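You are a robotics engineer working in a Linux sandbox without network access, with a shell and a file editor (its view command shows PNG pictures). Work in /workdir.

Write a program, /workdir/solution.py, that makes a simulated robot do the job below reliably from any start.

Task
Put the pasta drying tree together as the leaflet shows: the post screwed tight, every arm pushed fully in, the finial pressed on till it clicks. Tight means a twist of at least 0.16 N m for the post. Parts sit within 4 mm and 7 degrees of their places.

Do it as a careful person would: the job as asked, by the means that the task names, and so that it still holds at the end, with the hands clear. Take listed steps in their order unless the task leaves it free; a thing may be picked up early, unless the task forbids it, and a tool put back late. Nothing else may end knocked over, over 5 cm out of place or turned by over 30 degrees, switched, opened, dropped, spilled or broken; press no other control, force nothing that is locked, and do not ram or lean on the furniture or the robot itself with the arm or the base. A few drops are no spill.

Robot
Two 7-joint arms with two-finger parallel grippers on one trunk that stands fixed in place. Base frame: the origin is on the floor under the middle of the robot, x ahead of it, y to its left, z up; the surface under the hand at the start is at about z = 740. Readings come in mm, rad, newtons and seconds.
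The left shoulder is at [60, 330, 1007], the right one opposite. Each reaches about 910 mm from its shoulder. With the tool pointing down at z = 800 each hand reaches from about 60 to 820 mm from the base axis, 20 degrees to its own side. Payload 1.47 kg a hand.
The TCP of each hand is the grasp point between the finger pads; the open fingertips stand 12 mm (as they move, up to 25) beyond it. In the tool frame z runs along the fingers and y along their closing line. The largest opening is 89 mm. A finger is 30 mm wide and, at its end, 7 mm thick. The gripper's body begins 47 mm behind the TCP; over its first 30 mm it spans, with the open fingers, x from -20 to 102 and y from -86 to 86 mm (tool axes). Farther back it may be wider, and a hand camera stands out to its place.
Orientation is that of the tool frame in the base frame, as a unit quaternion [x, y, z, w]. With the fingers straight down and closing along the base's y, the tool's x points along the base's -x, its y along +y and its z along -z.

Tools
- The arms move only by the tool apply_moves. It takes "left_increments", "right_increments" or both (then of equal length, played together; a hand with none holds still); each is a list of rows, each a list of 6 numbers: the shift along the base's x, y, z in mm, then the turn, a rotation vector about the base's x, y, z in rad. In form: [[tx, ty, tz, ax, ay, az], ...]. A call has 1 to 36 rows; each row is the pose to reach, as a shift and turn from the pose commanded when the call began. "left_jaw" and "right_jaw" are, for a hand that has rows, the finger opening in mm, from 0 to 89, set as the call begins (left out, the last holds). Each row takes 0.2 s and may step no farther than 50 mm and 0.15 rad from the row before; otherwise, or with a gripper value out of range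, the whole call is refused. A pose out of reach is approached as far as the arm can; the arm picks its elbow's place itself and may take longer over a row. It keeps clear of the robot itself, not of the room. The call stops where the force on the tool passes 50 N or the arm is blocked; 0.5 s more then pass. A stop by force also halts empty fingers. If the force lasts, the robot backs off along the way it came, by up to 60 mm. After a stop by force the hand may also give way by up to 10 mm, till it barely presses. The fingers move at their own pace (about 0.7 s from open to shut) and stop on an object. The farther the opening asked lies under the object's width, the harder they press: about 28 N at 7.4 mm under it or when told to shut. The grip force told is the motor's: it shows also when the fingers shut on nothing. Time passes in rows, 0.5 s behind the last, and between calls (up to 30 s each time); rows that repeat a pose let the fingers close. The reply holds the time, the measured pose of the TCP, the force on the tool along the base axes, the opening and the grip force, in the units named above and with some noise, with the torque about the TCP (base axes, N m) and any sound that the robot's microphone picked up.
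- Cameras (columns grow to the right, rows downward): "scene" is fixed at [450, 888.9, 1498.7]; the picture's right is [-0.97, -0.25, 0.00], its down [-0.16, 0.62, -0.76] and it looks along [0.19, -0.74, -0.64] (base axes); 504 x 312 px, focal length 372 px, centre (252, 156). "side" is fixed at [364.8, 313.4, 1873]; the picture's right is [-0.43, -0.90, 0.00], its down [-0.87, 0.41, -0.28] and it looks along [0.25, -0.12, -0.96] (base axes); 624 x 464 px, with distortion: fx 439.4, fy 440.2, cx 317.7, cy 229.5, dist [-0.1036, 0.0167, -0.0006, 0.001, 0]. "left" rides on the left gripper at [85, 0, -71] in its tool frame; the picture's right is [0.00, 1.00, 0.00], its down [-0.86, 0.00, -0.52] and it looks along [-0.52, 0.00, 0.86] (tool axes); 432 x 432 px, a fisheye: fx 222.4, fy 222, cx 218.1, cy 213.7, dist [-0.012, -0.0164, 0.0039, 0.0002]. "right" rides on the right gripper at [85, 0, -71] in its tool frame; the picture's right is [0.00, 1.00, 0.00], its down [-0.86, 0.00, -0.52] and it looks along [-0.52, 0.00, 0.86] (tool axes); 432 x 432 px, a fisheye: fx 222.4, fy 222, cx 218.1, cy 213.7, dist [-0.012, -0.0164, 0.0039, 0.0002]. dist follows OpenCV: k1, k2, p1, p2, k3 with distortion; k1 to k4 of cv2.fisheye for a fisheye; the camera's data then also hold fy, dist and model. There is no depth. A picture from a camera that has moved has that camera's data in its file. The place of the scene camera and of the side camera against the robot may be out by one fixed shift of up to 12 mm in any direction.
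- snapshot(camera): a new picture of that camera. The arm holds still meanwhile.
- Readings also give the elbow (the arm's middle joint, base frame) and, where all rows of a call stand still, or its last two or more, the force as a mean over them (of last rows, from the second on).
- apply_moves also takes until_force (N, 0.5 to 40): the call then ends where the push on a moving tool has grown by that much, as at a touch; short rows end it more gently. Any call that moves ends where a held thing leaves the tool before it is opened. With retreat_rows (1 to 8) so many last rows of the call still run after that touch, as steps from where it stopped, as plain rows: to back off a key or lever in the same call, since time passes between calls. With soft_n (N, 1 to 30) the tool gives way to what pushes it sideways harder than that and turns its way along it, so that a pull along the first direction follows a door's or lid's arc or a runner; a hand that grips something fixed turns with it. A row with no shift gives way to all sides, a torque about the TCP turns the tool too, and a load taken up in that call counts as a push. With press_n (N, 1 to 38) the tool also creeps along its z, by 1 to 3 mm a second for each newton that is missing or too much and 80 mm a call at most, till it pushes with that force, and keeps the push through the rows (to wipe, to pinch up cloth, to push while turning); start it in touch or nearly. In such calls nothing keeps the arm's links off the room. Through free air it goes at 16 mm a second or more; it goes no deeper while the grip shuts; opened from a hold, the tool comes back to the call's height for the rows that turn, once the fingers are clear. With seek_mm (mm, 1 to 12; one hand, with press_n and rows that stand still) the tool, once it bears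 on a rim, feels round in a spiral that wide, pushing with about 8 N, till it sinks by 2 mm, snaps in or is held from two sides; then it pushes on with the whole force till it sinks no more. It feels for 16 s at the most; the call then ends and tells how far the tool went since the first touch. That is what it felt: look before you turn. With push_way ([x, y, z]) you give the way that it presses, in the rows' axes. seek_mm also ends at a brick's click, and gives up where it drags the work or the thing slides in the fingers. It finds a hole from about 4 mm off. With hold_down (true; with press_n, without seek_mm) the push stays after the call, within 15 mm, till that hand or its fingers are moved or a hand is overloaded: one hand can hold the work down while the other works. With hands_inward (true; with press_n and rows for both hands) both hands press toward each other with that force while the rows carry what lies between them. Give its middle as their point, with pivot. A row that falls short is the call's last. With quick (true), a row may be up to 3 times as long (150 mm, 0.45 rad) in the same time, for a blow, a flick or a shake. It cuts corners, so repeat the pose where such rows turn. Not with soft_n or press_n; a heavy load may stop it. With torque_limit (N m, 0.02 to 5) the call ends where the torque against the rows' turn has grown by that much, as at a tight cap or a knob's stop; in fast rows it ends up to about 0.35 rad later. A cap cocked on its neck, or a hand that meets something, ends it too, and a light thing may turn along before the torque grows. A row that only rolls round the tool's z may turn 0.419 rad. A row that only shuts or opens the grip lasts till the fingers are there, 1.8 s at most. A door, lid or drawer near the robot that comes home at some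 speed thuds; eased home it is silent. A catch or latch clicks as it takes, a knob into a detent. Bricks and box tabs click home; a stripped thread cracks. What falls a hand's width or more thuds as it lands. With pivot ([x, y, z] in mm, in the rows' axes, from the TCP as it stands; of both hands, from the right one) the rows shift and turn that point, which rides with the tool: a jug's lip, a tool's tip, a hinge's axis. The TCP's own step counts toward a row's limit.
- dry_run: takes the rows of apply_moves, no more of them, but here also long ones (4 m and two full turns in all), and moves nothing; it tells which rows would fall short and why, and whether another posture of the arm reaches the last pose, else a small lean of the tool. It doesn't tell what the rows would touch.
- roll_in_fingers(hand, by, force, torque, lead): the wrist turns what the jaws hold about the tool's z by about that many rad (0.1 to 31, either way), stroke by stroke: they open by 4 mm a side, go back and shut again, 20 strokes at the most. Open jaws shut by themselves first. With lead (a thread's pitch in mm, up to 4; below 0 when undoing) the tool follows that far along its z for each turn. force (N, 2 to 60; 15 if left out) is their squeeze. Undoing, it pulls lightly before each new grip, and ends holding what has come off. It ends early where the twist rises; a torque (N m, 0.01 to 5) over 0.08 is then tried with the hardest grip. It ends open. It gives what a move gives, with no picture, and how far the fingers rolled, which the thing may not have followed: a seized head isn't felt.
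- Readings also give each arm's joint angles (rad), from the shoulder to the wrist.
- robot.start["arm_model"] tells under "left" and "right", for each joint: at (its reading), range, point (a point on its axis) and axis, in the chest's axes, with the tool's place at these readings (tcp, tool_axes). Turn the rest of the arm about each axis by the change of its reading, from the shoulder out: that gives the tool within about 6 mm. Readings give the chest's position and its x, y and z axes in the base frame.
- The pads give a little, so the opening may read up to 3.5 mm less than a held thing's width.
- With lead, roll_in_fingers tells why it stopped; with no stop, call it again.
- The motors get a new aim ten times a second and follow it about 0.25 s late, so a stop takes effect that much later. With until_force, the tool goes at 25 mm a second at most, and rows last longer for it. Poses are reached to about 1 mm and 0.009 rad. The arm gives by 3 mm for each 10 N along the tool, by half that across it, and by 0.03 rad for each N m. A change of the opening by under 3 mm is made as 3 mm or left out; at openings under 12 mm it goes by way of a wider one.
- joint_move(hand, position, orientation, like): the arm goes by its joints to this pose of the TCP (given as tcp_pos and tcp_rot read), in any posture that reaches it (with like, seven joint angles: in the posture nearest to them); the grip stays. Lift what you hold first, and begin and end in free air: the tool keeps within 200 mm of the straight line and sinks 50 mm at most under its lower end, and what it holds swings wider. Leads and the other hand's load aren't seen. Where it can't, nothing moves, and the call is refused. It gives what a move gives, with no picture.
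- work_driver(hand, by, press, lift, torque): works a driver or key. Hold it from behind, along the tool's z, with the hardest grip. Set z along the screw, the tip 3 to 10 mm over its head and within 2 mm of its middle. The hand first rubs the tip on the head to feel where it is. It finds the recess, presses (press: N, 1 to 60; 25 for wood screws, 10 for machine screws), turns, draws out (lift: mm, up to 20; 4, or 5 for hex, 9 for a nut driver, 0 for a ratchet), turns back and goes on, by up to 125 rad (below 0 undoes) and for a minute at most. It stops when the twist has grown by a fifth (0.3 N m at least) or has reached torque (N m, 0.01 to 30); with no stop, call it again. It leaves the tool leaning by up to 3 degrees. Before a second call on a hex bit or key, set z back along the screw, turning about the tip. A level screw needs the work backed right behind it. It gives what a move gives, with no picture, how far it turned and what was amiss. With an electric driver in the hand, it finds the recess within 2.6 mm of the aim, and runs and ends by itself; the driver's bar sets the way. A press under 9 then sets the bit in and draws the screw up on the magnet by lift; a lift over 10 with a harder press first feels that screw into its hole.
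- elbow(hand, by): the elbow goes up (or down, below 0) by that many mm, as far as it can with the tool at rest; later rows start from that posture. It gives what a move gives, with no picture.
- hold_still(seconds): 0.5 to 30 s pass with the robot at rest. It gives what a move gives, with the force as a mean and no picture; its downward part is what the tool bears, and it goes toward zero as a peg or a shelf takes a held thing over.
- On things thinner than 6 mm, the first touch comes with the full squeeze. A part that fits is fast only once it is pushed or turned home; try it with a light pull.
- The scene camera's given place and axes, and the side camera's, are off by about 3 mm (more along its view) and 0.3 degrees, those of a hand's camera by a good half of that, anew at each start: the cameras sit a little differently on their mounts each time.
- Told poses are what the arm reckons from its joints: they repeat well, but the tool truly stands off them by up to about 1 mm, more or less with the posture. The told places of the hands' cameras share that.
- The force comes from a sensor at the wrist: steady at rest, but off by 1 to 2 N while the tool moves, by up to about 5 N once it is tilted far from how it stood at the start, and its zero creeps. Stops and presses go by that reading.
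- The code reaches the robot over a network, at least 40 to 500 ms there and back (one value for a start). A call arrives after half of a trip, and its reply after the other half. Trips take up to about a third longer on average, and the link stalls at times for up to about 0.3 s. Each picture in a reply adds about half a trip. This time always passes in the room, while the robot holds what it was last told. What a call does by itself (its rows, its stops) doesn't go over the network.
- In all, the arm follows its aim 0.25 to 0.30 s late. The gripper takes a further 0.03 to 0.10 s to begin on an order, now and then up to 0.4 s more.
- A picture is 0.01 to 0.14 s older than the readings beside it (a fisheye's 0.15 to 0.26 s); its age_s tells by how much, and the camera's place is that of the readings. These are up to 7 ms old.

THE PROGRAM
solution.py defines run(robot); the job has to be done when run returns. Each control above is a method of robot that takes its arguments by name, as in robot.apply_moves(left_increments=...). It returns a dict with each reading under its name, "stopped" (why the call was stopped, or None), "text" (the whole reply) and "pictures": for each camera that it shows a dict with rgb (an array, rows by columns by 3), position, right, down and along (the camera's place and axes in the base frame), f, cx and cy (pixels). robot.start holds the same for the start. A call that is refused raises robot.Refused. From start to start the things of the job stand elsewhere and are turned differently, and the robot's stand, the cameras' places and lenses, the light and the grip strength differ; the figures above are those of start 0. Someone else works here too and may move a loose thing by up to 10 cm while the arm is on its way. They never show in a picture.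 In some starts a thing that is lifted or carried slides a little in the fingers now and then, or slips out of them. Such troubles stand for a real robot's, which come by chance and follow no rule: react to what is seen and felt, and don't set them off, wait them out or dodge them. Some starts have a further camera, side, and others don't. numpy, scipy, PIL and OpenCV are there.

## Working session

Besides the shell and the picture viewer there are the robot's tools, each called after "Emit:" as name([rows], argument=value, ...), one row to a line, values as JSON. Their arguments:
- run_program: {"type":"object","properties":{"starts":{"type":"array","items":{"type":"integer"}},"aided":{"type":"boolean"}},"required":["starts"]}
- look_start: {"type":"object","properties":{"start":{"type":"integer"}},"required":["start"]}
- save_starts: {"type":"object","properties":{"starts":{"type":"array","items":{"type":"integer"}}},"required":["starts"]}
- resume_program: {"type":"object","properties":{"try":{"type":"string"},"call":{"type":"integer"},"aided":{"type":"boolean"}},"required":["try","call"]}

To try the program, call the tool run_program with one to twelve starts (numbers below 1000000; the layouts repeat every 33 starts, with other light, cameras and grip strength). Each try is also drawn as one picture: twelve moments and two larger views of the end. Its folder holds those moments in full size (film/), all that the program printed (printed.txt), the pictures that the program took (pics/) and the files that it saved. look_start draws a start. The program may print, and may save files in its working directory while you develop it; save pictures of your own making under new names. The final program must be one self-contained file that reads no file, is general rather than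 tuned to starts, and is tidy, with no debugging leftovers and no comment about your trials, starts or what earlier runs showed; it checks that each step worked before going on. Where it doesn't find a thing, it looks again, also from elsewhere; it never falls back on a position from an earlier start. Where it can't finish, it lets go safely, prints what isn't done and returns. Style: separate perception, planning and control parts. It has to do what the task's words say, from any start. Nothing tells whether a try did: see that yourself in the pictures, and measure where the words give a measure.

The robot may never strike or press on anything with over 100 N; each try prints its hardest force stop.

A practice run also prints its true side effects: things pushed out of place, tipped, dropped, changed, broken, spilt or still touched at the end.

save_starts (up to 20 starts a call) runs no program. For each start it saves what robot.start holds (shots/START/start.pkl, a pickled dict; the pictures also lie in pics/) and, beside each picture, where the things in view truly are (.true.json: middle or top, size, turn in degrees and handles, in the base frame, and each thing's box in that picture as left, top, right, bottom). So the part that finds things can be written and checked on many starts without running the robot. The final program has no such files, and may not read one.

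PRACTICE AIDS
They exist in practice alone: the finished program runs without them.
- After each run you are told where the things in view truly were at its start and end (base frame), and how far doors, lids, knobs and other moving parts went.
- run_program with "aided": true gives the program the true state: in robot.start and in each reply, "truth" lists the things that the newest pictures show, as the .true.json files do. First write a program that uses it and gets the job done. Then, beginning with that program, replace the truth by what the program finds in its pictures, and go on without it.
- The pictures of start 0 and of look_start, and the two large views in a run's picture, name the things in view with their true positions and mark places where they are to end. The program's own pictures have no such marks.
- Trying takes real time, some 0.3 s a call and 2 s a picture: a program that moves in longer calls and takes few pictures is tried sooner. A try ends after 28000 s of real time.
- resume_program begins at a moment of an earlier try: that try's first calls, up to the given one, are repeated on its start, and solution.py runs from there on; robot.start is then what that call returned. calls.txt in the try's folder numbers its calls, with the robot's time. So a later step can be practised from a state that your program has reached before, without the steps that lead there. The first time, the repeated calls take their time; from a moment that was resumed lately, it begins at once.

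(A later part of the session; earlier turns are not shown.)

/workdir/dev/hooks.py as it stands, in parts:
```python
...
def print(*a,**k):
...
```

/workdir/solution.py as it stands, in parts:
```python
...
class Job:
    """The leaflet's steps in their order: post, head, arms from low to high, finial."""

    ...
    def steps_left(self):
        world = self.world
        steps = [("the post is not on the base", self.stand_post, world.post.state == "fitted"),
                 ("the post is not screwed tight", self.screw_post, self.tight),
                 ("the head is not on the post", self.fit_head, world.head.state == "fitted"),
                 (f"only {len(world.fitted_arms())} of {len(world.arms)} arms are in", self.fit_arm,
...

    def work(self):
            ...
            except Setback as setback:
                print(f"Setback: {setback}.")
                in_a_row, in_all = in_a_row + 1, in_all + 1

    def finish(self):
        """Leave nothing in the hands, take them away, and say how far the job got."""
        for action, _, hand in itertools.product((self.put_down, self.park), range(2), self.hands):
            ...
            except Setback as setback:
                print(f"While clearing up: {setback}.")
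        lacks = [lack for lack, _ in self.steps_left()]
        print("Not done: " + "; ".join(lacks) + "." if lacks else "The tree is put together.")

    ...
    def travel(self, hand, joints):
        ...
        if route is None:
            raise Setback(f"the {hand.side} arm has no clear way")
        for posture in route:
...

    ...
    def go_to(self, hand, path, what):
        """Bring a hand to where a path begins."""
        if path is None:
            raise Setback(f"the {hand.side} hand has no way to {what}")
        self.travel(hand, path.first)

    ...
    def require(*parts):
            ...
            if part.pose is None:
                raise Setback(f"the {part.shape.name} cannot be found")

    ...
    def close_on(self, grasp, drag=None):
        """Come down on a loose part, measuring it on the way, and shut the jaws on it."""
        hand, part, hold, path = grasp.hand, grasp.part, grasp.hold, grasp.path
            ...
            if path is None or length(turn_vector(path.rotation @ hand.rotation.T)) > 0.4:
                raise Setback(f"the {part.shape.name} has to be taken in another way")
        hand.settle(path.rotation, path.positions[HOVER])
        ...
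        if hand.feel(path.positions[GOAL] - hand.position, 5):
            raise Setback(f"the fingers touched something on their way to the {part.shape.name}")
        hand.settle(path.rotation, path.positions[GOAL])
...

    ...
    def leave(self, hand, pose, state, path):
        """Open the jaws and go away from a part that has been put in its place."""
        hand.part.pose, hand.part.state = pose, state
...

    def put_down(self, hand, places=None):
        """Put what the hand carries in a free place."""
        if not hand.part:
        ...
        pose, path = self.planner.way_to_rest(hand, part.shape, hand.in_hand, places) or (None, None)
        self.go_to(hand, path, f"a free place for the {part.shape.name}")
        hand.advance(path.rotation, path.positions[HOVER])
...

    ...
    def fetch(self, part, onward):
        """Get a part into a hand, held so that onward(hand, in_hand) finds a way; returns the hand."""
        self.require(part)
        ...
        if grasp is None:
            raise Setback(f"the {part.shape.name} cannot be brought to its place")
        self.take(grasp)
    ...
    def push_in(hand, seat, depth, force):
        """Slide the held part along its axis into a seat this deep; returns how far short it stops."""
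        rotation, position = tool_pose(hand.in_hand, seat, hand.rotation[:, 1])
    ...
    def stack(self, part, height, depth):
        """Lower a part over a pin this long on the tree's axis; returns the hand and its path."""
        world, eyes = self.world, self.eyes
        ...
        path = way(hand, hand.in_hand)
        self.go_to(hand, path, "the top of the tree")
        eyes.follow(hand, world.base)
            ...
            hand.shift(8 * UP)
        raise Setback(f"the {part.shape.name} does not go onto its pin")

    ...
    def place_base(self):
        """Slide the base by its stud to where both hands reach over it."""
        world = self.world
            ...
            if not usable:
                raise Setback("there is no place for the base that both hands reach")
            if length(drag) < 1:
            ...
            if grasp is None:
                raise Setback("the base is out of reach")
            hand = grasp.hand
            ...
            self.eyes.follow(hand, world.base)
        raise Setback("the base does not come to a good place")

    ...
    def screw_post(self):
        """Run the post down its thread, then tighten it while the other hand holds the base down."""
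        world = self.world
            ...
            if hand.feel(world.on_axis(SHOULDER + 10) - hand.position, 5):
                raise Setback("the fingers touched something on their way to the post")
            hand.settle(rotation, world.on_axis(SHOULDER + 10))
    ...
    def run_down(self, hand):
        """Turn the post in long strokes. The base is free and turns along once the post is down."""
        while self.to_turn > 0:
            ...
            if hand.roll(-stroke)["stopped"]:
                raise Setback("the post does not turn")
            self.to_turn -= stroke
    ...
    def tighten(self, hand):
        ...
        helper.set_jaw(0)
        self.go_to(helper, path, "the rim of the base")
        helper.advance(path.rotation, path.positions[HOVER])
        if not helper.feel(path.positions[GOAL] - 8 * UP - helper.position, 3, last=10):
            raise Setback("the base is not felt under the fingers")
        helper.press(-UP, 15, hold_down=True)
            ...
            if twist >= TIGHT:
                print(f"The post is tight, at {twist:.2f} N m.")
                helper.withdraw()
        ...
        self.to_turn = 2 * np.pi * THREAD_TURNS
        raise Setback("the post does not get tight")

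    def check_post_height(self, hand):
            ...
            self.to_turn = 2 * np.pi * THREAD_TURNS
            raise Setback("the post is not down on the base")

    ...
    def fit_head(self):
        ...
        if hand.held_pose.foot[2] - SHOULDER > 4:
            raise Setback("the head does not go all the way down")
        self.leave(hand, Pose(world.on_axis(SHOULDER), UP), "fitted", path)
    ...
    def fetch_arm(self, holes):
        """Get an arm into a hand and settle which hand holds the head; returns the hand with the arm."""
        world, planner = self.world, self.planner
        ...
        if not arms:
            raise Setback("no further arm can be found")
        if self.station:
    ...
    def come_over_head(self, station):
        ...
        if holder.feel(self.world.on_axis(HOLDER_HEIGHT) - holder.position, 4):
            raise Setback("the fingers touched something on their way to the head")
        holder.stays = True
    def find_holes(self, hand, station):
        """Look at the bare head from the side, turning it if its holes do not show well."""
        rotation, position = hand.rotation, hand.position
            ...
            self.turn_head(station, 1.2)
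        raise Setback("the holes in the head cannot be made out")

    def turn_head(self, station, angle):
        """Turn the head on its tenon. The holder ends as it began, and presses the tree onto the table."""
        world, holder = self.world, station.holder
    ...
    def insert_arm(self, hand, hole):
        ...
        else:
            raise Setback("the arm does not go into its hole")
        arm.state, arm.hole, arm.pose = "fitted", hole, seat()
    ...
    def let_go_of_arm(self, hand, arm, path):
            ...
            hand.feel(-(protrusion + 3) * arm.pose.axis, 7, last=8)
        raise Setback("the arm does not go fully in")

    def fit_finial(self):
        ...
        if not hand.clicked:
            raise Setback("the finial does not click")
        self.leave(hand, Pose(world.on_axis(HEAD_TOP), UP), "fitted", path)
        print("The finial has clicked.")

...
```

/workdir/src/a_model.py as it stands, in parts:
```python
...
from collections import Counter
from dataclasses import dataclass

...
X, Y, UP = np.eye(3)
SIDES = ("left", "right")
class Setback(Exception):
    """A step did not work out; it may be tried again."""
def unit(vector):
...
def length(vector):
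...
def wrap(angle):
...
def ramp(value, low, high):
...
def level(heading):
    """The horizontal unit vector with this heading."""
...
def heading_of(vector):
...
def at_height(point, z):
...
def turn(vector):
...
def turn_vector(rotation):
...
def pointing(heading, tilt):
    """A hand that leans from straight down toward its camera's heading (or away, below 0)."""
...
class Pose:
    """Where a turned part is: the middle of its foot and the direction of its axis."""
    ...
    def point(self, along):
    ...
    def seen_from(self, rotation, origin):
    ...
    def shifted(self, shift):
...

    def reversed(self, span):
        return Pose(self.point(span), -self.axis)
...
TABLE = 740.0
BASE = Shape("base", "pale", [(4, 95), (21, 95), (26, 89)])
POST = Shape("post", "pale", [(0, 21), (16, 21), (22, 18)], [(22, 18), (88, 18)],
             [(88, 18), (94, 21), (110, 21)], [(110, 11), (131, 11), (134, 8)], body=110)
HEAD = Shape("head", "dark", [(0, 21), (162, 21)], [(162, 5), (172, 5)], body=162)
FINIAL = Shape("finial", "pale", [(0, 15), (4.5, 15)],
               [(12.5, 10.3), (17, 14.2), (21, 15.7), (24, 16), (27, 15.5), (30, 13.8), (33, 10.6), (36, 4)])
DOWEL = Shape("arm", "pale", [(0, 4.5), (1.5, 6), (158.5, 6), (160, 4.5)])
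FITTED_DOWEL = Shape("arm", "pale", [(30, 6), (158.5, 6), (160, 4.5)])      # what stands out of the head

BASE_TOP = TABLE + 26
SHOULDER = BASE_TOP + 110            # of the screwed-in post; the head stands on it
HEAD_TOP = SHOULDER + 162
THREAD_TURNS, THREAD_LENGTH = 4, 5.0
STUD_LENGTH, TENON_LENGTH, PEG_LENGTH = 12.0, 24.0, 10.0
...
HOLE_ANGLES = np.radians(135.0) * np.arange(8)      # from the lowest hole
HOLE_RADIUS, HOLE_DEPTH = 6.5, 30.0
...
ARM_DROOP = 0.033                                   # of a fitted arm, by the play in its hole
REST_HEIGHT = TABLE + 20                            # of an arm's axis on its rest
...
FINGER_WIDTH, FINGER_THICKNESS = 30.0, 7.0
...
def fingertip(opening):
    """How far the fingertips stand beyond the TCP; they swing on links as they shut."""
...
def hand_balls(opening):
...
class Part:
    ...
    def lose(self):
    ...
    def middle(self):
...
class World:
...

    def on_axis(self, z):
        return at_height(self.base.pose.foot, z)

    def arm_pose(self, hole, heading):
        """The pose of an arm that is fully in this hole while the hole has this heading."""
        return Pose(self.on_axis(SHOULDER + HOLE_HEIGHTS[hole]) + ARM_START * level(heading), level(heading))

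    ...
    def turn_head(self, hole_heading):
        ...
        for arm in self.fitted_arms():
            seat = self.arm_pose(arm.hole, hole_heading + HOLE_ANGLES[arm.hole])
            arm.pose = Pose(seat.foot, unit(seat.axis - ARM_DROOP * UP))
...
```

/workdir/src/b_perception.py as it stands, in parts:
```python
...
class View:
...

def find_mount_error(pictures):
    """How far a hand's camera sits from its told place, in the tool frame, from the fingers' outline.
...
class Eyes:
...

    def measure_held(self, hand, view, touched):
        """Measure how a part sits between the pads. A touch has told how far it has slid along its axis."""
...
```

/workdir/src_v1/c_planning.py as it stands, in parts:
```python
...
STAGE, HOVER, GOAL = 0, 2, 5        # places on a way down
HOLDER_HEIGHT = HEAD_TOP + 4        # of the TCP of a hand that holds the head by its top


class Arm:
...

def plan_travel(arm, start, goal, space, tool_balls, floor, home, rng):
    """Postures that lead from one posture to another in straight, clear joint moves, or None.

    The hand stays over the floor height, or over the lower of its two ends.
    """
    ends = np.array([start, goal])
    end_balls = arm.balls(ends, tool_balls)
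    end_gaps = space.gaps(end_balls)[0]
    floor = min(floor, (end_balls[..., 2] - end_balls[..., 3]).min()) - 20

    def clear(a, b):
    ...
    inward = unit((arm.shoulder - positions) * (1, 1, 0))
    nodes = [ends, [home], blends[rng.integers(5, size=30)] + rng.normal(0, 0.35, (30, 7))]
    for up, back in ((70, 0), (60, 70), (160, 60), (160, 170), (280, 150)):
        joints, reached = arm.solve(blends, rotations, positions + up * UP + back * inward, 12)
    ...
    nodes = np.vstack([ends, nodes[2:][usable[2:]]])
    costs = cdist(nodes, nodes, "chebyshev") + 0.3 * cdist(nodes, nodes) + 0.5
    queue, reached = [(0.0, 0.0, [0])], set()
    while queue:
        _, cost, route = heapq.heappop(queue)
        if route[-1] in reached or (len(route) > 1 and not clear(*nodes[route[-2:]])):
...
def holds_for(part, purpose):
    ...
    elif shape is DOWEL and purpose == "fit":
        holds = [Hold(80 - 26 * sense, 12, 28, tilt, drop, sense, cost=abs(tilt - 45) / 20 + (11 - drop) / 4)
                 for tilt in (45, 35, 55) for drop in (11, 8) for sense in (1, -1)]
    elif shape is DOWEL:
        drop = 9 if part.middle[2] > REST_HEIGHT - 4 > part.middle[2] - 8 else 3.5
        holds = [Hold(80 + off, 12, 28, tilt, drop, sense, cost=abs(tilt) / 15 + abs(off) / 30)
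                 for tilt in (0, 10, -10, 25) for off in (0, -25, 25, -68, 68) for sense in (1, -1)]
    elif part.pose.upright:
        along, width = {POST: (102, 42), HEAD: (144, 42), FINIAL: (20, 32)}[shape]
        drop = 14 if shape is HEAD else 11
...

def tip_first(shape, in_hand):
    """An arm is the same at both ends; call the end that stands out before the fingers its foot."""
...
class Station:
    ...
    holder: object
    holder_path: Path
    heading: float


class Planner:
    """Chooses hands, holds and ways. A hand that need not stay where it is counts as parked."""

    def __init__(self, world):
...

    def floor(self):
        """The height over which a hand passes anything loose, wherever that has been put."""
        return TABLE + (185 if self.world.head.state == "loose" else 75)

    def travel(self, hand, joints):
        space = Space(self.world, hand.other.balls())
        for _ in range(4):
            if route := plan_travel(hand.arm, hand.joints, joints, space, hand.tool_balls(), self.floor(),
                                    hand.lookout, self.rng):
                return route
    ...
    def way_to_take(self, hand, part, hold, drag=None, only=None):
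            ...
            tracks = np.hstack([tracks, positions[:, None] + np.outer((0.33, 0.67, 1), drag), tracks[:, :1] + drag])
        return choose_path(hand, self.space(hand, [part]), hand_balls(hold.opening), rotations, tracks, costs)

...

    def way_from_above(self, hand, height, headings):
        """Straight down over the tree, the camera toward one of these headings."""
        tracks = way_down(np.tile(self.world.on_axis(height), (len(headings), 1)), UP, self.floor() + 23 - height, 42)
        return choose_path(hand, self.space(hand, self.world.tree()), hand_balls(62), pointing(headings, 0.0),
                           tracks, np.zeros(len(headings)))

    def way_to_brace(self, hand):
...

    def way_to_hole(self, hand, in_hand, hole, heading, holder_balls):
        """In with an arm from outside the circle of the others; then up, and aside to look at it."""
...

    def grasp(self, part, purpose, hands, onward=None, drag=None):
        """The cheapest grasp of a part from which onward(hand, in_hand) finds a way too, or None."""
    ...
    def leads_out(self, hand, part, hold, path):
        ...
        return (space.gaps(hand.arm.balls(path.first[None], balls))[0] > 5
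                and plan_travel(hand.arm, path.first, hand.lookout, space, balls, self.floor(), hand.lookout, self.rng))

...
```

```bash
cd /workdir/dev && cat > /tmp/t.py <<'EOF'
import sys; sys.path.insert(0,'/workdir/dev')
import pickle, numpy as np
np.set_printoptions(precision=1,suppress=True,linewidth=200)
def load(run):
    L=[]
    with open(f'/workdir/runs/{run}/rec.pkl','rb') as f:
        try:
            while True: L.append(pickle.load(f))
        except EOFError: pass
    return L[0],L[1:]
for run in ('019_start5','019_start9'):
    s,L=load(run); last=None
    for name,k,r,n in L:
        if name=='snapshot' and r.get('truth'):
            T=r['truth']; H=[t for t in T if 'head' in t['name']]
            if not H: continue
            c=np.array(H[0]['centre']); A=sorted([t for t in T if 'dowel' in t['name'] and t['centre'][2]>890 and np.hypot(*(np.array(t['centre'])-c)[:2])<85],key=lambda t:t['centre'][2])
            if len(A)>=6: print(run,n,c,np.array([np.hypot(*(np.array(t['centre'])-c)[:2]) for t in A]))
EOF
python3 /tmp/t.py; grep -E "protrusion|short.*arm" ../runs/019_start5/printed.txt ../runs/019_start9/printed.txt | cut -d: -f2- | tr '\n' ';'; echo; awk '/== fit_arm/{p++} p==2' ../runs/019_start5/printed.txt | cut -c1-170
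```

```text
019_start5 372 [553.  -8. 962.] [72.4 70.7 71.5 72.  70.5 71.6]
019_start5 376 [553.  -8. 962.] [72.4 71.1 71.5 72.  70.5 71.6]
019_start5 389 [553.  -9. 962.] [71.2 71.6 71.2 71.1 71.5 70.7]
019_start5 402 [553.  -9. 962.] [72.5 71.5 72.  70.9 71.6 71.2]
019_start5 409 [553.  -9. 962.] [72.5 71.5 72.  70.9 71.6 71.2 70.2]
019_start5 413 [553.  -9. 962.] [72.5 71.5 72.5 70.9 71.6 71.2 71.1]
019_start5 426 [553.  -9. 962.] [72.5 71.2 72.  70.9 70.7 71.5 70.7]
019_start5 439 [553.  -9. 962.] [73.1 72.1 70.9 72.1 70.9 71.6 71.2]
019_start5 446 [553.  -9. 962.] [72.8 72.1 70.9 72.1 70.9 71.6 71.2 70.7]
019_start5 454 [553.  -9. 962.] [72.8 72.1 70.9 72.1 70.9 71.1 71.5 71.1]
019_start5 462 [553.  -9. 962.] [72.8 72.1 70.9 72.1 70.9 71.1 71.5 71.1]
019_start5 464 [553.  -9. 962.] [72.8 72.1 70.9 72.1 70.9 71.1 71.5 71.1]
019_start5 471 [553.  -9. 962.] [72.8 72.1 70.9 72.1 70.9 71.1 71.5 71.1]
019_start5 478 [553.  -8. 962.] [72.5 71.6 71.8 71.2 71.2 71.6 70.5 72. ]
019_start5 484 [553.  -8. 962.] [72.5 71.6 71.8 71.2 71.2 71.6 70.5 72. ]
019_start5 485 [553.  -8. 962.] [72.5 71.6 71.8 71.2 71.2 71.6 70.5 72. ]
019_start5 487 [553.  -8. 962.] [72.5 71.6 71.8 71.2 71.2 71.6 70.5 72. ]
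019_start5 489 [553.  -8. 962.] [72.5 71.6 71.8 71.2 71.2 71.6 70.5 72. ]
019_start5 492 [553.  -8. 962.] [72.5 71.6 71.8 71.2 71.2 71.6 70.5 72. ]
019_start5 493 [553.  -8. 962.] [72.5 71.6 71.8 71.2 71.2 71.6 70.5 72. ]
019_start5 503 [553.  -8. 962.] [72.5 71.6 71.8 71.2 71.2 71.6 70.5 72. ]
019_start5 512 [553.  -8. 962.] [72.5 71.6 71.8 71.2 71.2 71.6 70.5 72. ]
019_start5 514 [553.  -8. 962.] [72.5 71.6 71.8 71.2 71.2 71.6 70.5 72. ]
019_start5 517 [553.  -8. 962.] [72.5 71.6 71.8 71.2 71.2 71.6 70.5 72. ]
019_start5 518 [553.  -8. 962.] [72.5 71.6 71.8 71.2 71.2 71.6 70.5 72. ]
019_start5 520 [553.  -8. 962.] [72.5 71.6 71.8 71.2 71.2 71.6 70.5 72. ]
019_start5 522 [553.  -8. 962.] [72.5 71.6 71.8 71.2 71.2 71.6 70.5 72. ]
019_start5 527 [553.  -8. 962.] [72.5 71.6 71.8 71.2 71.2 71.6 70.5 72. ]
019_start9 556 [479.  83. 962.] [71.4 72.  71.4 72.  71.4 71. ]
019_start9 559 [479.  83. 962.] [71.4 72.  71.4 72.  71.4 71. ]
019_start9 571 [479.  83. 962.] [71.4 72.  71.4 71.  71.4 71. ]
019_start9 581 [479.  83. 962.] [72.  71.4 71.  71.4 72.  71.4]
019_start9 590 [479.  83. 962.] [72.  71.4 72.  71.4 72.  71.4 71. ]
019_start9 593 [479.  83. 962.] [72.  71.4 72.  71.4 72.  71.4 71. ]
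019_start9 604 [479.  83. 962.] [73.  71.4 71.  71.4 71.  71.4 71. ]
019_start9 617 [479.  83. 962.] [72.8 72.  71.4 72.  70.7 72.  70.7]
019_start9 626 [479.  83. 962.] [72.8 72.  71.4 72.  70.7 72.  70.7 71. ]
019_start9 634 [479.  83. 962.] [72.8 72.  71.4 72.  71.4 71.  70.7 71. ]
019_start9 646 [479.  83. 962.] [72.8 72.  71.4 72.  71.4 71.  70.7 71. ]
019_start9 648 [479.  83. 962.] [72.8 72.  71.4 72.  71.4 71.  70.7 71. ]
019_start9 654 [479.  83. 962.] [72.8 72.  71.4 72.  71.4 71.  71.4 71. ]
019_start9 659 [479.  83. 962.] [72.8 72.  71.4 72.  71.4 71.  70.7 71. ]
[167 280]     short -2.3 arm;[171 284]     protrusion 0 -1.2;[200 325]     short -1.9 arm;[204 329]     protrusion 1 -1.5;[233 370]     short -1.3 arm;[237 374]     protrusion 2 -1.6;[264 414]     short -1.5 arm;[268 418]     protrusion 3 -2.2;[332 517]     short -1.7 arm;[336 521]     protrusion 4 -0.6;[368 568]     short -0.9 arm;[372 572]     protrusion 5 -0.2;[405 619]     short -2.1 arm;[409 623]     protrusion 6 -0.2;[442 671]     short -1.9 arm;[446 676]     protrusion 7 -0.3;[376 606]     short -0.1 arm;[380 610]     protrusion 0 -0.9;[406 650]     short -0.7 arm;[410 654]     protrusion 1 -1.1;[437 693]     short -2.7 arm;[441 697]     protrusion 2 -1.2;[470 739]     short -0.9 arm;[474 743]     protrusion 3 -1.6;[514 808]     short -0.3 arm;[518 812]     protrusion 4 -0.8;[552 860]     short -1.0 arm;[556 864]     protrusion 5 -0.2;[586 909]     short -1.0 arm;[590 913]     protrusion 6 -0.5;[622 959]     short -1.6 arm;[626 964]     protrusion 7 0.1;
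[171 284] == fit_arm
[171 284] GRASP left arm [564.7 303.1 760. ] tilt 45 drop 11 sense -1 cost 0.7
[172 286]   L J [581.1 361.5 843. ] F [-0.5  0.3 -1.5] Tz 0.05 w 29.6   Jerr 0.01
[173 287]   L 2 [579.7 354.9 827.3] F [-0.7  0.7 -1.6] Tz 0.08 w 29.6  
[174 287]   snap left
[174 287]     fit arm share 0.98 moved [-1.7  0.3  0. ] turn 0.2 at [540.8 226.5 760. ] ERR [ 0.3 -1.7  0. ]
[175 288]   L 2 [578.2 354.2 827.5] F [-0.5  0.7 -1.7] Tz 0.07 w 29.6  
[176 289]   L 2 [578.7 354.8 826.5] F [-0.6  0.6 -1.6] Tz 0.07 w 29.6  
[177 290]   L 2 [577.9 355.4 827.9] F [-0.4  0.6 -1.7] Tz 0.06 w 29.6  
[178 293]   L 12 [572.8 334.6 777.2] F [-0.6  0.6 -1.4] Tz 0.08 w 29.6 until_=5  
[179 294]   L 2 [572.6 335.  777.3] F [-0.5  0.4 -1.6] Tz 0.06 w 29.6  
[180 295]   L 1 [572.5 335.  777.3] F [-0.5  0.5 -1.6] Tz 0.06 w 11.6  
[181 296]   L 2 [572.  334.9 795.4] F [-0.6  0.5 -2. ] Tz 0.07 w 11.6  
[182 298]   L 4 [581.1 361.7 842.2] F [-0.6  0.4 -1.9] Tz 0.07 w 11.6  
[183 300]   L J [419.1 269.7 944.3] F [-0.6  0.5 -1.6] Tz 0.04 w 11.6   Jerr 0.0
[184 301]   R 1 [ 553.3   -8.7 1040.1] F [0.  0.1 0.2] Tz 0.0 w 60.0  
[185 301]   snap right
[185 301]     fit head share 0.73 moved [-0.  -0.1  0. ] turn 0.0 at [553.5  -9.  876. ] ERR [ 0.5 -1.   0. ]
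[186 302]   R 2 [ 552.8   -8.7 1041.4] F [-0.1  0.   0.1] Tz 0.0 w 60.0  
[187 303]   R 2 [ 554.    -8.9 1042.4] F [0.  0.1 0.1] Tz 0.0 w 60.0  
[188 304]   R 2 [ 552.8   -8.8 1041.1] F [ 0.1 -0.2  0.3] Tz 0.0 w 60.0  
[189 306]   R 7 [ 553.1   -8.9 1041.4] F [ 0.1 -0.1  0.1] Tz 0.01 w 60.0  
[190 308]   R 1 [ 553.    -8.8 1041.5] F [ 0.  -0.1  0.1] Tz 0.01 w 41.6  
[191 311]   R 13 [ 553.3   -9.1 1041.6] F [0.  0.  0.3] Tz 0.0 w 41.6  
[192 312]   R 1 [ 553.2   -9.1 1041.6] F [-0.5 -0.1  3.1] Tz 0.0 w 41.6  
[193 314]   L 7 [475.9 151.3 945.2] F [-0.6  0.9 -1.7] Tz 0.03 w 11.6  
[194 315]   L 4 [487.6 128.7 944.6] F [-0.6  0.7 -2. ] Tz 0.04 w 11.6  
[195 315]   snap left
[195 315]     fit head share 0.95 moved [-0.2 -0.1  0. ] turn 0.0 at [553.3  -9.1 876. ] ERR [ 0.3 -0.1  0. ]
[195 315]     fit arm share 1.00 moved [ 0.6 -1.   0.1] turn 0.1 at [537.   25.7 928.1] ERR [ 1.6 -2.1  0.5]
[195 315]     hole 1 turn 0.5 rise 1.3 share 0.83
[196 317]   L 2 [490.6 115.3 944.8] F [-0.6  0.7 -1.6] Tz 0.04 w 11.6  
[197 318]   L 2 [492.1 115.7 944.8] F [-0.8  0.7 -1.8] Tz 0.06 w 11.6  
[198 319]   L 2 [490.8 115.3 944.7] F [-0.6  0.6 -1.9] Tz 0.04 w 11.6  
[199 321]   L 10 [495.4 107.1 944.8] F [-0.8  0.7 -1.7] Tz 0.05 w 11.6 until_=5  
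[200 325]   L 14 [507.2  83.4 944.7] F [-1.   1.4 -1.7] Tz 0.06 w 11.6 until_=5 STOP stopped in row 14 (left hand): the force on the tool changed by as muc 
[200 325]     short -1.9 arm
[201 326]   L 1 [507.2  83.3 944.8] F [-0.7  0.6 -1.8] Tz 0.04 w 29.6  
[202 327]   L 3 [501.5  96.1 976.3] F [-0.7  0.7 -1.8] Tz 0.04 w 29.6  
[203 329]   L 6 [545.2 188.1 992.3] F [-0.6  0.4 -1.6] Tz 0.05 w 29.6  
[204 329]   snap left
[204 329]     fit arm share 0.72 moved [ 0.6 -1.4  0. ] turn 0.3 at [557.9 -18.6 927.5] ERR [ 1.2 -2.  -1.1]
[204 329]     protrusion 1 -1.5
Arm 2 is in.
```

```bash
cd /workdir/dev && cat > /tmp/t.py <<'EOF'
import pickle, numpy as np
np.set_printoptions(precision=1,suppress=True,linewidth=200)
def load(run):
    L=[]
    with open(f'/workdir/runs/{run}/rec.pkl','rb') as f:
        try:
            while True: L.append(pickle.load(f))
        except EOFError: pass
    return L[0],L[1:]
for run in ('019_start5','019_start9'):
    s,L=load(run); D={k:[] for k in range(8)}; clock=0; turns=0; seen=set()
    for name,k,r,n in L:
        if not isinstance(r,dict): continue
        clock=r.get('clock',clock)
        if r.get('truth'):
            T=r['truth']; H=[t for t in T if 'head' in t['name']]
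            if not H: continue
            c=np.array(H[0]['centre'])
            for t in T:
                p=np.array(t['centre'])
                if 'dowel' in t['name'] and p[2]>890 and np.hypot(*(p-c)[:2])<76:
                    key=(tuple(p),tuple(c))
                    if key in seen: continue
                    seen.add(key); j=int(round((p[2]-910)/16)); D[j].append((clock,np.hypot(*(p-c)[:2]),p[2]-876-35.5-16*j,t['tilt'],*t['foot_top_z']))
    for j in range(8):
        A=np.array(D[j]); b=((A[:,0]-A[0,0])//90).astype(int)
        print(run,j,'t0 %.0f'%A[0,0],'r',np.array([A[b==i,1].mean() for i in np.unique(b)]),'dz %.1f'%A[:,2].mean(),'tilt',np.array([A[b==i,3].mean() for i in np.unique(b)]),'span %.1f'%(A[:,5]-A[:,4]).mean(),len(A))
print(T[0], [t for t in T if 'dowel' in t['name']][0])
EOF
python3 /tmp/t.py; python3 - <<'EOF'
import json,glob
for f in sorted(glob.glob('/workdir/shots/0/pics/*scene*.true.json')):
    d=json.load(open(f)); print(d.keys()); print({k:v for k,v in d.items() if k!='things'})
EOF
```

```text
019_start5 0 t0 280 r [71.3 72.4 71.5 72.  72.6] dz -1.8 tilt [2.  2.  2.7 2.2 2.6] span 18.4 34
019_start5 1 t0 325 r [71.1 71.6 71.2 71.8] dz -1.6 tilt [2.  1.8 2.1 2.2] span 18.0 33
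019_start5 2 t0 370 r [71.6 71.2 71.6 71.3] dz -1.6 tilt [2.  2.5 2.1 2.2] span 18.2 26
019_start5 3 t0 414 r [71.  71.5 71.2 71.2] dz -1.6 tilt [1.7 2.3 2.2 2. ] span 17.8 31
019_start5 4 t0 517 r [71.4 71.  71.2] dz -1.4 tilt [2.  2.4 2. ] span 17.7 19
019_start5 5 t0 568 r [71.3 71.4 71.6] dz -1.7 tilt [1.9 2.8 2. ] span 18.1 18
019_start5 6 t0 619 r [70.9 70.2] dz -1.3 tilt [1.9 2. ] span 17.7 13
019_start5 7 t0 671 r [71.2 70.7] dz -1.2 tilt [1.6 2. ] span 17.2 6
019_start9 0 t0 606 r [71.1 71.8 71.8 72.3] dz -1.9 tilt [2.2 2.  2.3 2.4] span 18.4 23
019_start9 1 t0 650 r [71.5 71.4 71.6 72. ] dz -1.4 tilt [1.9 2.  2.4 2. ] span 17.8 17
019_start9 2 t0 693 r [71.2 71.3 71.7] dz -1.6 tilt [22.9 23.  22.6] span 21.5 27
019_start9 3 t0 739 r [71.5 71.3 71.5] dz -1.8 tilt [1.8 2.4 2.2] span 18.2 15
019_start9 4 t0 808 r [71.5 71.7] dz -1.4 tilt [2.1 2. ] span 17.8 15
019_start9 5 t0 860 r [71.1 71.5] dz -1.6 tilt [1.9 2.5] span 18.1 12
019_start9 6 t0 909 r [70.9 71.4] dz -1.3 tilt [1.9 2. ] span 17.1 10
019_start9 7 t0 959 r [71.] dz -0.8 tilt [8.3] span 17.0 3
{'name': 'round tree base', 'centre': [479.0, 83.0, 759.0], 'size': [190.0, 190.0, 38.0], 'yaw': -117.0, 'tilt': 0, 'foot_top_z': [740.0, 778.0]} {'name': 'dowel arm', 'centre': [407.0, 83.0, 926.0], 'size': [160.0, 12.0, 12.0], 'yaw': 0.0, 'tilt': 2, 'foot_top_z': [917.0, 935.0]}
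dict_keys(['time_s', 'things'])
{'time_s': 0.0}
```

```bash
cd /workdir && python3 - <<'EOF'
import re
p='src/c_planning.py'; s=open(p).read()
def rep(a,b,n=1):
    global s
    assert s.count(a)>=1,a
    s=s.replace(a,b)
rep('''def plan_travel(arm, start, goal, space, tool_balls, floor, home, rng):
    """Postures that lead from one posture to another in straight, clear joint moves, or None.

    The hand stays over the floor height, or over the lower of its two ends.
    """
    ends = np.array([start, goal])
    end_balls = arm.balls(ends, tool_balls)
    end_gaps = space.gaps(end_balls)[0]
    floor = min(floor, (end_balls[..., 2] - end_balls[..., 3]).min()) - 20
''','''def plan_travel(world, hand, start, goal, space, tool_balls, rng):
    """Postures that lead from one posture to another in straight, clear joint moves, or None.

    The hand stays over all loose things or over the lower of its two ends, and a load keeps over the table.
    """
    arm, ends = hand.arm, np.array([start, goal])
    end_balls = arm.balls(ends, tool_balls)
    end_gaps = space.gaps(end_balls)[0]
    floor = min(world.loose_top(), (end_balls[..., 2] - end_balls[..., 3]).min()) - 20
''')
rep('''    nodes = [ends, [home], blends[rng.integers(5, size=30)] + rng.normal(0, 0.35, (30, 7))]
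    for up, back in ((70, 0), (60, 70), (160, 60), (160, 170), (280, 150)):''',
'''    nodes = [ends, [hand.lookout], blends[rng.integers(5, size=30)] + rng.normal(0, 0.35, (30, 7))]
    for up, back in ((70, 0), (60, 70), (160, 0), (160, 60), (160, 170), (280, 0), (280, 150)):''')
rep('''    costs = cdist(nodes, nodes, "chebyshev") + 0.3 * cdist(nodes, nodes) + 0.5
''','''    costs = cdist(nodes, nodes, "chebyshev") + 0.3 * cdist(nodes, nodes) + 0.5
    if hand.part:
        costs[:, 2:] += 3 * ramp(world.inside_table(arm.forward(nodes[2:])[1]), 50, -10)
''')
rep('for tilt in (45, 35, 55) for drop in (11, 8) for sense in (1, -1)]','for tilt in (45, 35, 55) for drop in (11, 8, 4.5) for sense in (1, -1)]')
rep('''        drop = 9 if part.middle[2] > REST_HEIGHT - 4 > part.middle[2] - 8 else 3.5
        holds = [Hold(80 + off, 12, 28, tilt, drop, sense, cost=abs(tilt) / 15 + abs(off) / 30)
                 for tilt in (0, 10, -10, 25) for off in (0, -25, 25, -68, 68) for sense in (1, -1)]''',
'''        holds = [Hold(80 + off, 12, 28, tilt, drop, sense, cost=abs(tilt) / 15 + abs(off) / 30 + (9 - drop) / 5)
                 for tilt in (0, 10, -10, 25, 45, 60) for off in (0, -25, 25, -68, 68) for drop in (9, 4)
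                 for sense in (1, -1)]''')
rep('FINIAL: (20, 32)','FINIAL: (24, 32)')
rep('''    holder_path: Path
    heading: float
''','''    holder_path: Path
    heading: float

    def holder_balls(self):
        holder = self.holder
        return holder.balls() if holder.busy else holder.arm.balls(self.holder_path.last[None], hand_balls(62))[0]
''')
rep('''    def floor(self):
        """The height over which a hand passes anything loose, wherever that has been put."""
        return TABLE + (185 if self.world.head.state == "loose" else 75)

''','')
rep('''            if route := plan_travel(hand.arm, hand.joints, joints, space, hand.tool_balls(), self.floor(),
                                    hand.lookout, self.rng):''','''            if route := plan_travel(self.world, hand, hand.joints, joints, space, hand.tool_balls(), self.rng):''')
rep('and plan_travel(hand.arm, path.first, hand.lookout, space, balls, self.floor(), hand.lookout, self.rng))','and plan_travel(self.world, hand, path.first, hand.lookout, space, balls, self.rng))')
rep('''        return choose_path(hand, self.space(hand, [part]), hand_balls(hold.opening), rotations, tracks, costs)''',
'''        space = self.space(hand, [part] + (self.world.tree() if part.astray else []))
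        return choose_path(hand, space, hand_balls(hold.opening), rotations, tracks, costs)''')
rep('''    def way_from_above(self, hand, height, headings):
        """Straight down over the tree, the camera toward one of these headings."""
        tracks = way_down(np.tile(self.world.on_axis(height), (len(headings), 1)), UP, self.floor() + 23 - height, 42)
        return choose_path(hand, self.space(hand, self.world.tree()), hand_balls(62), pointing(headings, 0.0),
                           tracks, np.zeros(len(headings)))
''','''    def way_from_above(self, hand, height, headings=ALL_ROUND):
        """Straight down over the tree, the camera toward one of these headings, with the other hand out of the way."""
        world = self.world
        top = max([world.loose_top()] + [part.pose.point(part.shape.length)[2] + 10 for part in world.tree()])
        tracks = way_down(np.tile(world.on_axis(height), (len(headings), 1)), UP, top + 25 - height, 20)
        space = Space(world, hand.other.balls(hand.other.lookout), world.tree())
        return choose_path(hand, space, hand_balls(62), pointing(headings, 0.0), tracks, np.zeros(len(headings)))
''')
a=s.index('    def way_to_hole('); b=s.index('    def grasp(self')
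s=s[:a]+'''    def way_to_hole(self, hand, in_hand, hole, station):
        """In with an arm, or behind one, from outside the circle of the others; then up, and aside to look at it."""
        world = self.world
        outward, across = level(station.heading), level(station.heading + np.pi / 2)
        rotation, position = tool_pose(in_hand, world.arm_pose(hole, station.heading), across)
        run, leave = 60 if in_hand is PUSHING else 205, 35 * way_back(rotation)
        tracks = position + np.array([np.vstack([np.outer((1, 0.75, 0.5, 0.3, 0.15, 0), run * outward), leave,
                                                 leave + 15 * UP + 65 * outward + aside * across])
                                      for aside in (-80, 80)])
        space = Space(world, station.holder_balls(), world.tree(), world.fitted_arms())
        return choose_path(hand, space, hand_balls(30), np.array([rotation] * 2), tracks,
                           1.5 * ramp(world.inside_table(tracks[:, STAGE]), 30, -70))

    def station(self, hand, in_hand, holes):
        """The best way for this hand to fit arms to these holes while the other holds the head, or None."""
        stations, toward = [], heading_of(hand.arm.shoulder - self.world.on_axis(0))
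        for heading in toward + np.radians(np.arange(-75, 76, 15)):
            if held := self.way_from_above(hand.other, HOLDER_HEIGHT, np.array([heading + np.pi])):
                station = Station(held.cost, hand.other, held, heading)
                paths = [self.way_to_hole(hand, in_hand, hole, station) for hole in (holes[0], holes[-1])]
                if all(paths):
                    stations.append(replace(station, cost=held.cost + max(path.cost for path in paths)))
        return min(stations, key=lambda station: station.cost, default=None)

'''+s[b:]
rep('self.floor()','self.world.loose_top()')
rep('''def tip_first(shape, in_hand):''','''def pushed_arm():
    """The pose, in the tool frame, of an arm whose outer end the shut fingers push with their edge."""
    outward = pointing(0.0, np.pi / 4).T @ -X
    return Pose(np.array([FINGER_WIDTH / 2, 0, fingertip(0)]) - DOWEL.length * outward, outward)


PUSHING = pushed_arm()


def tip_first(shape, in_hand):''')
open(p,'w').write(s)

p='src/a_model.py'; s=open(p).read()
rep('from dataclasses import dataclass','from dataclasses import dataclass, replace')
rep('''    def on_axis(self, z):''','''    def loose_top(self):
        """The height over which a hand passes anything loose, wherever that has been put."""
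        return TABLE + (185 if self.head.state == "loose" else 75)

    def on_axis(self, z):''')
rep('''    def reversed(self, span):''','''    def turned(self, vector, along):
        """The pose after a turn about a point of the axis."""
        axis = turn(vector) @ self.axis
        return Pose(self.point(along) - along * axis, axis)

    def reversed(self, span):''')
open(p,'w').write(s)
EOF
cat > src/e_task.py <<'EOF'
# =============================================================================
# The job
# =============================================================================

TIGHT, TIGHTENING = 0.22, 0.27      # N m: the least twist to accept, and the twist to go for
VIEWPOINTS = np.array([(600, 430, 1150), (600, -430, 1150), (650, 120, 1230), (650, -120, 1230),
                       (330, 60, 1230), (330, 500, 1100), (330, -500, 1100)], float)
NO_DISCS = np.array([(0.0, 0.0, 0.0)])
GOLDEN_ANGLE = np.pi * (3 - np.sqrt(5))


class Job:
    """The leaflet's steps in their order: post, head, arms from low to high, finial."""

    def __init__(self, robot):
        readings = dict(robot.start)
        self.robot, self.world = robot, World()
        self.hands = left, right = [Hand(robot, side, readings) for side in SIDES]
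        left.other, right.other = right, left
        self.eyes = Eyes(robot, self.hands, self.world)
        self.planner = Planner(self.world)
        self.room_known = self.tight = self.clicked = self.checked = False
        self.to_turn = 0.0          # what the post still has to be turned, at the most
        self.proud = []             # fitted arms that stand out
        self.station = None

    # ---- the order of work --------------------------------------------------

    def steps_left(self):
        world = self.world
        arms = len(world.fitted_arms())
        steps = [("the post is not on the base", self.stand_post, world.post.state == "fitted"),
                 ("the post is not screwed tight", self.screw_post, self.tight),
                 ("the head is not on the post", self.fit_head, world.head.state == "fitted"),
                 ("an arm is not pushed fully in", self.push_arm, not self.proud),
                 (f"only {arms} of {len(world.arms)} arms are in", self.fit_arm, arms == len(world.arms)),
                 ("the finial is not on the head", self.stand_finial, world.finial.state == "fitted"),
                 ("the finial has not clicked", self.press_finial, self.clicked),
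                 ("the tree has not been looked over", self.look_over, self.checked)]
        return [(lack, step) for lack, step, done in steps if not done]

    def work(self):
        in_a_row = in_all = 0
        while self.steps_left() and in_a_row < 10 and in_all < 40:
            try:
                if in_a_row or not self.room_known:
                    self.take_stock(put_down=in_a_row % 2 == 0)
                self.steps_left()[0][1]()
                in_a_row = 0
            except Setback as setback:
                print(f"Setback: {setback}.")
                in_a_row, in_all = in_a_row + 1, in_all + 1

    def finish(self):
        """Leave nothing in the hands, take them away, and say how far the job got."""
        for action, _, hand in itertools.product((Hand.withdraw, self.put_down, self.park), range(2), self.hands):
            try:
                action(hand)
            except Setback as setback:
                print(f"While clearing up: {setback}.")
        lacks = [lack for lack, _ in self.steps_left()]
        print("Not done: " + "; ".join(lacks) + "." if lacks else "The tree is put together.")

    # ---- getting about and looking ------------------------------------------

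    def travel(self, hand, joints):
        hand.withdraw()
        if not hand.other.stays and joints is not hand.lookout:
            self.park(hand.other)
        route = self.planner.travel(hand, joints)
        if route is None:
            raise Setback(f"the {hand.side} arm has no clear way")
        for posture in route:
            hand.go_by_joints(posture)

    def park(self, hand):
        hand.withdraw()
        if not hand.parked:
            self.travel(hand, hand.lookout)

    def go_to(self, hand, path, what):
        """Bring a hand to where a path begins."""
        if path is None:
            raise Setback(f"the {hand.side} hand has no way to {what}")
        self.travel(hand, path.first)

    def come_over_tree(self, height):
        """Bring the hand that gets there best over the tree, on its way straight down to this height."""
        self.require(self.world.base)
        ways = {hand: self.planner.way_from_above(hand, height) for hand in self.hands}
        hand = min(ways, key=lambda hand: ways[hand].cost if ways[hand] else np.inf)
        self.put_down(hand.other)
        self.put_down(hand)
        self.go_to(hand, ways[hand], "the top of the tree")
        self.centre_over_tree(hand)
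        return hand

    def centre_over_tree(self, hand):
        world = self.world
        hand.set_jaw(62)
        view = self.eyes.hand_view(hand)
        self.eyes.follow(hand, world.base, view)
        if world.head.state == "fitted":
            self.eyes.measure_head(view, [3 * X, 3 * Y])
        hand.move(pointing(heading_of(hand.rotation[:, 0]), 0.0), world.on_axis(hand.position[2]))
        hand.way_out = [hand.aim]

    def take_stock(self, put_down):
        """Take the empty hands back and see where everything is, from more places if need be."""
        world, self.station = self.world, None
        for hand in self.hands:
            hand.withdraw()
        for hand in sorted(self.hands, key=lambda hand: self.planner.travel(hand, hand.lookout) is None):
            if not hand.part:
                self.park(hand)
        if self.room_known:
            views = [self.eyes.hand_view(hand) for hand in self.hands]
        else:
            views, self.room_known = self.eyes.learn_room(), True
        self.eyes.confirm(views)
        lost = [part for part in world.kit if part.pose is None]
        if not any(self.eyes.search(views) for views in itertools.chain([views], self.further_views())):
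            for part in world.kit:
                part.astray |= part.pose is None
        if world.fitted_arms() and world.base.pose is not None:
            self.eyes.measure_arms(views)
        for part in lost:
            if part.astray and part.pose is not None and part is not world.base and part.state == "loose":
                self.inspect(part)
        for hand in self.hands if put_down else ():
            self.put_down(hand)

    def look_from(self, *spots):
        """Views down from these spots, by a hand that gets to all of them; none if there is no such hand."""
        for hand in sorted(self.hands, key=lambda hand: (hand.stays, length(hand.arm.shoulder - spots[0]))):
            if all(self.planner.way_to_view(hand, spot) for spot in spots):
                views = []
                for spot in spots:
                    self.go_to(hand, self.planner.way_to_view(hand, spot), "a viewpoint")
                    views.append(self.eyes.hand_view(hand))
                return views
        return []

    def further_views(self):
        for camera in ("scene", "side"):
            if camera in self.robot.start["pictures"]:
                yield [self.eyes.fixed_view(camera)]
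        yield from filter(None, map(self.look_from, VIEWPOINTS))

    def inspect(self, part):
        """Look from two sides at a part that has gone astray, for it may lie on something."""
        across = Y if part.pose.upright else unit(np.cross(UP, part.pose.axis))
        for height in (190, 280, 460):
            over = at_height(part.middle, TABLE + height)
            if views := self.look_from(over + 0.29 * height * across, over - 0.29 * height * across):
                return self.eyes.triangulate(views, part)

    @staticmethod
    def require(part):
        if part.pose is None:
            raise Setback(f"the {part.shape.name} cannot be found")

    # ---- handling parts -----------------------------------------------------

    def close_on(self, grasp, drag=None):
        """Come down on a loose part, measuring it on the way, and shut the jaws on it."""
        hand, part, hold, path = grasp.hand, grasp.part, grasp.hold, grasp.path
        self.planner.tries[hand, part, hold] += 1
        self.travel(hand, path.first)
        hand.set_jaw(hold.opening)
        for place in (STAGE, HOVER) if length(path.positions[HOVER] - hand.position) > 35 else (HOVER,):
            if place == HOVER:
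                hand.advance(path.rotation, path.positions[HOVER])
            self.eyes.follow(hand, part)
            path = self.planner.way_to_take(hand, part, hold, drag, only=path.index)
            if path is None or length(turn_vector(path.rotation @ hand.rotation.T)) > 0.4:
                raise Setback(f"the {part.shape.name} has to be taken in another way")
        hand.move(path.rotation, path.positions[HOVER])
        hand.way_out.append(hand.aim)
        goal = path.positions[GOAL]
        if hand.feel(goal, 4, (0, 4)) and length(hand.position - goal) > 3:
            part.doubted = True
            raise Setback(f"the fingers touched something on their way to the {part.shape.name}")
        hand.grip(hold.width, part.shape.name)

    def take(self, grasp):
        hand, part = grasp.hand, grasp.part
        self.close_on(grasp)
        hand.in_hand = tip_first(part.shape, grasp.hold.centred(part.pose.seen_from(hand.rotation, hand.position)))
        hand.part, part.state, part.astray = part, "held", False
        hand.way_out[1:] = [(hand.aim[0], hand.aim[1] + 18 * UP)]
        hand.withdraw()

    @staticmethod
    def leave(hand, pose, state, path):
        """Open the jaws and go away from a part that has been put in its place."""
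        hand.part.pose, hand.part.state = pose, state
        hand.way_out = [(hand.aim[0], hand.position + spot - path.positions[GOAL])
                        for spot in path.positions[:GOAL:-1]]
        hand.release()
        hand.withdraw()

    def put_down(self, hand, places=None):
        """Put what the hand carries in a free place."""
        if not hand.part:
            return
        part = hand.part
        places = places or itertools.islice(self.planner.resting_places(part, self.hands, self.tree_disc()), 25)
        pose, path = self.planner.way_to_rest(hand, part.shape, hand.in_hand, places) or (None, None)
        self.go_to(hand, path, f"a free place for the {part.shape.name}")
        hand.advance(path.rotation, path.positions[HOVER])
        hand.feel(path.positions[GOAL] - 6 * UP, 3, (0, 12))
        self.leave(hand, pose, "loose", path)

    def tree_disc(self):
        base = self.world.base.pose
        return NO_DISCS if base is None else np.array([at_height(base.foot, BASE.radius + 70)])

    def shift(self, parts, keep_clear):
        """Move one of these loose parts out of these discs (x, y, radius), to where it can be taken for fitting."""
        planner = self.planner
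        for part in parts:
            places = list(itertools.islice(planner.resting_places(part, self.hands, keep_clear), 12))

            def onward(hand, in_hand):
                return (planner.way_to_rest(hand, part.shape, in_hand, places) or (None, None))[1]

            if grasp := planner.grasp(part, "shift", [hand for hand in self.hands if not hand.part], onward):
                self.take(grasp)
                return self.put_down(grasp.hand, places)
        raise Setback(f"the {parts[0].shape.name} is out of reach")

    def fetch(self, part, onward):
        """Get a part into a hand, held so that onward(hand, in_hand) finds a way; returns the hand."""
        self.require(part)
        for hand in self.hands:
            if hand.part is part and onward(hand, hand.in_hand):
                return hand
            self.put_down(hand)
        grasp = self.planner.grasp(part, "fit", self.hands, onward)
        if grasp is None:
            self.shift([part], self.tree_disc())
            grasp = self.planner.grasp(part, "fit", self.hands, onward)
        if grasp is None:
            raise Setback(f"the {part.shape.name} cannot be brought to its place")
        self.take(grasp)
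        return grasp.hand

    def bring_over(self, part, height, depth):
        """Bring a part over a pin this long on the tree's axis; returns the hand and its path."""
        world = self.world

        def way(hand, in_hand):
            return self.planner.way_to_set(hand, part.shape, in_hand, Pose(world.on_axis(height), UP), depth)

        self.require(world.base)
        hand = self.fetch(part, way)
        path = way(hand, hand.in_hand)
        self.go_to(hand, path, "the top of the tree")
        self.eyes.follow(hand, world.base)
        hand.move(*tool_pose(hand.in_hand, Pose(world.on_axis(hand.held_pose.foot[2]), UP), hand.aim[0][:, 1]))
        hand.way_out = [hand.aim]
        return hand, path

    def hover(self, hand, foot):
        """Hold the carried part upright with its foot here, and see how it sits; returns the view."""
        hand.move(*tool_pose(hand.in_hand, Pose(foot, UP), hand.aim[0][:, 1]))
        view = self.eyes.hand_view(hand)
        self.eyes.measure_held(hand, view)
        return view

    @staticmethod
    def push_in(hand, seat, depth, force):
        """Slide the held part along its axis into a seat this deep; returns how far short it stops."""
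        def short():
            return (hand.held_pose.foot - seat.foot) @ seat.axis

        rotation, position = tool_pose(hand.in_hand, seat, hand.aim[0][:, 1])
        hand.move(rotation, position + max(short(), depth + 4) * seat.axis)
        hand.feel(position - 8 * seat.axis, force, (0, 12), (depth + 4, depth + 13))
        return short()

    def stack(self, part, height, depth):
        """Lower a part over a pin this long on the tree's axis; returns the hand and its path."""
        world = self.world
        hand, path = self.bring_over(part, height, depth)
        for _ in range(3):
            self.eyes.follow(hand, world.base, self.hover(hand, world.on_axis(height + depth + 28)))
            if self.push_in(hand, Pose(world.on_axis(height), UP), depth, 4) < depth / 2:
                return hand, path
            hand.press(-UP, 8, seek_mm=6)
            if hand.held_pose.foot[2] - height < depth / 2:
                world.place_tree(hand.held_pose.foot)
                return hand, path
            hand.shift(8 * UP)
        raise Setback(f"the {part.shape.name} does not go onto its pin")

    def touch_top(self, hand, height):
        """Feel with shut fingers for the top of the tree; returns how far over this height it is, or None."""
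        hand.set_jaw(0)
        goal = self.world.on_axis(height + fingertip(0))
        return hand.position[2] - goal[2] if hand.feel(goal - 5 * UP, 3, (0, 18)) else None

    # ---- the base and the post ----------------------------------------------

    def place_base(self):
        """Slide the base by its stud to where both hands reach over it."""
        world = self.world
        for _ in range(5):
            self.require(world.base)
            site, blockers, usable = plan_site(world, np.array([hand.arm.shoulder for hand in self.hands]))
            drag = site - world.base.pose.foot
            if not usable:
                raise Setback("there is no place for the base that both hands reach")
            if length(drag) < 1:
                return
            for hand in self.hands:
                self.put_down(hand)
            if blockers:
                track = np.linspace(world.base.pose.foot, site, 8)
                self.shift(blockers, np.array([at_height(spot, BASE.radius + 50) for spot in track]))
                continue
            grasp = self.planner.grasp(world.base, "shift", self.hands, drag=drag)
            if grasp is None:
                raise Setback("the base is out of reach")
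            hand = grasp.hand
            self.close_on(grasp, drag)
            start = hand.position
            try:
                hand.move(hand.aim[0], hand.aim[1] + site - world.base.pose.foot, pace=0.3)
            finally:
                moved = hand.position - start
                hand.way_out = [(rotation, position + moved) for rotation, position in hand.way_out[:1]]
                world.place_tree(world.base.pose.foot + moved)
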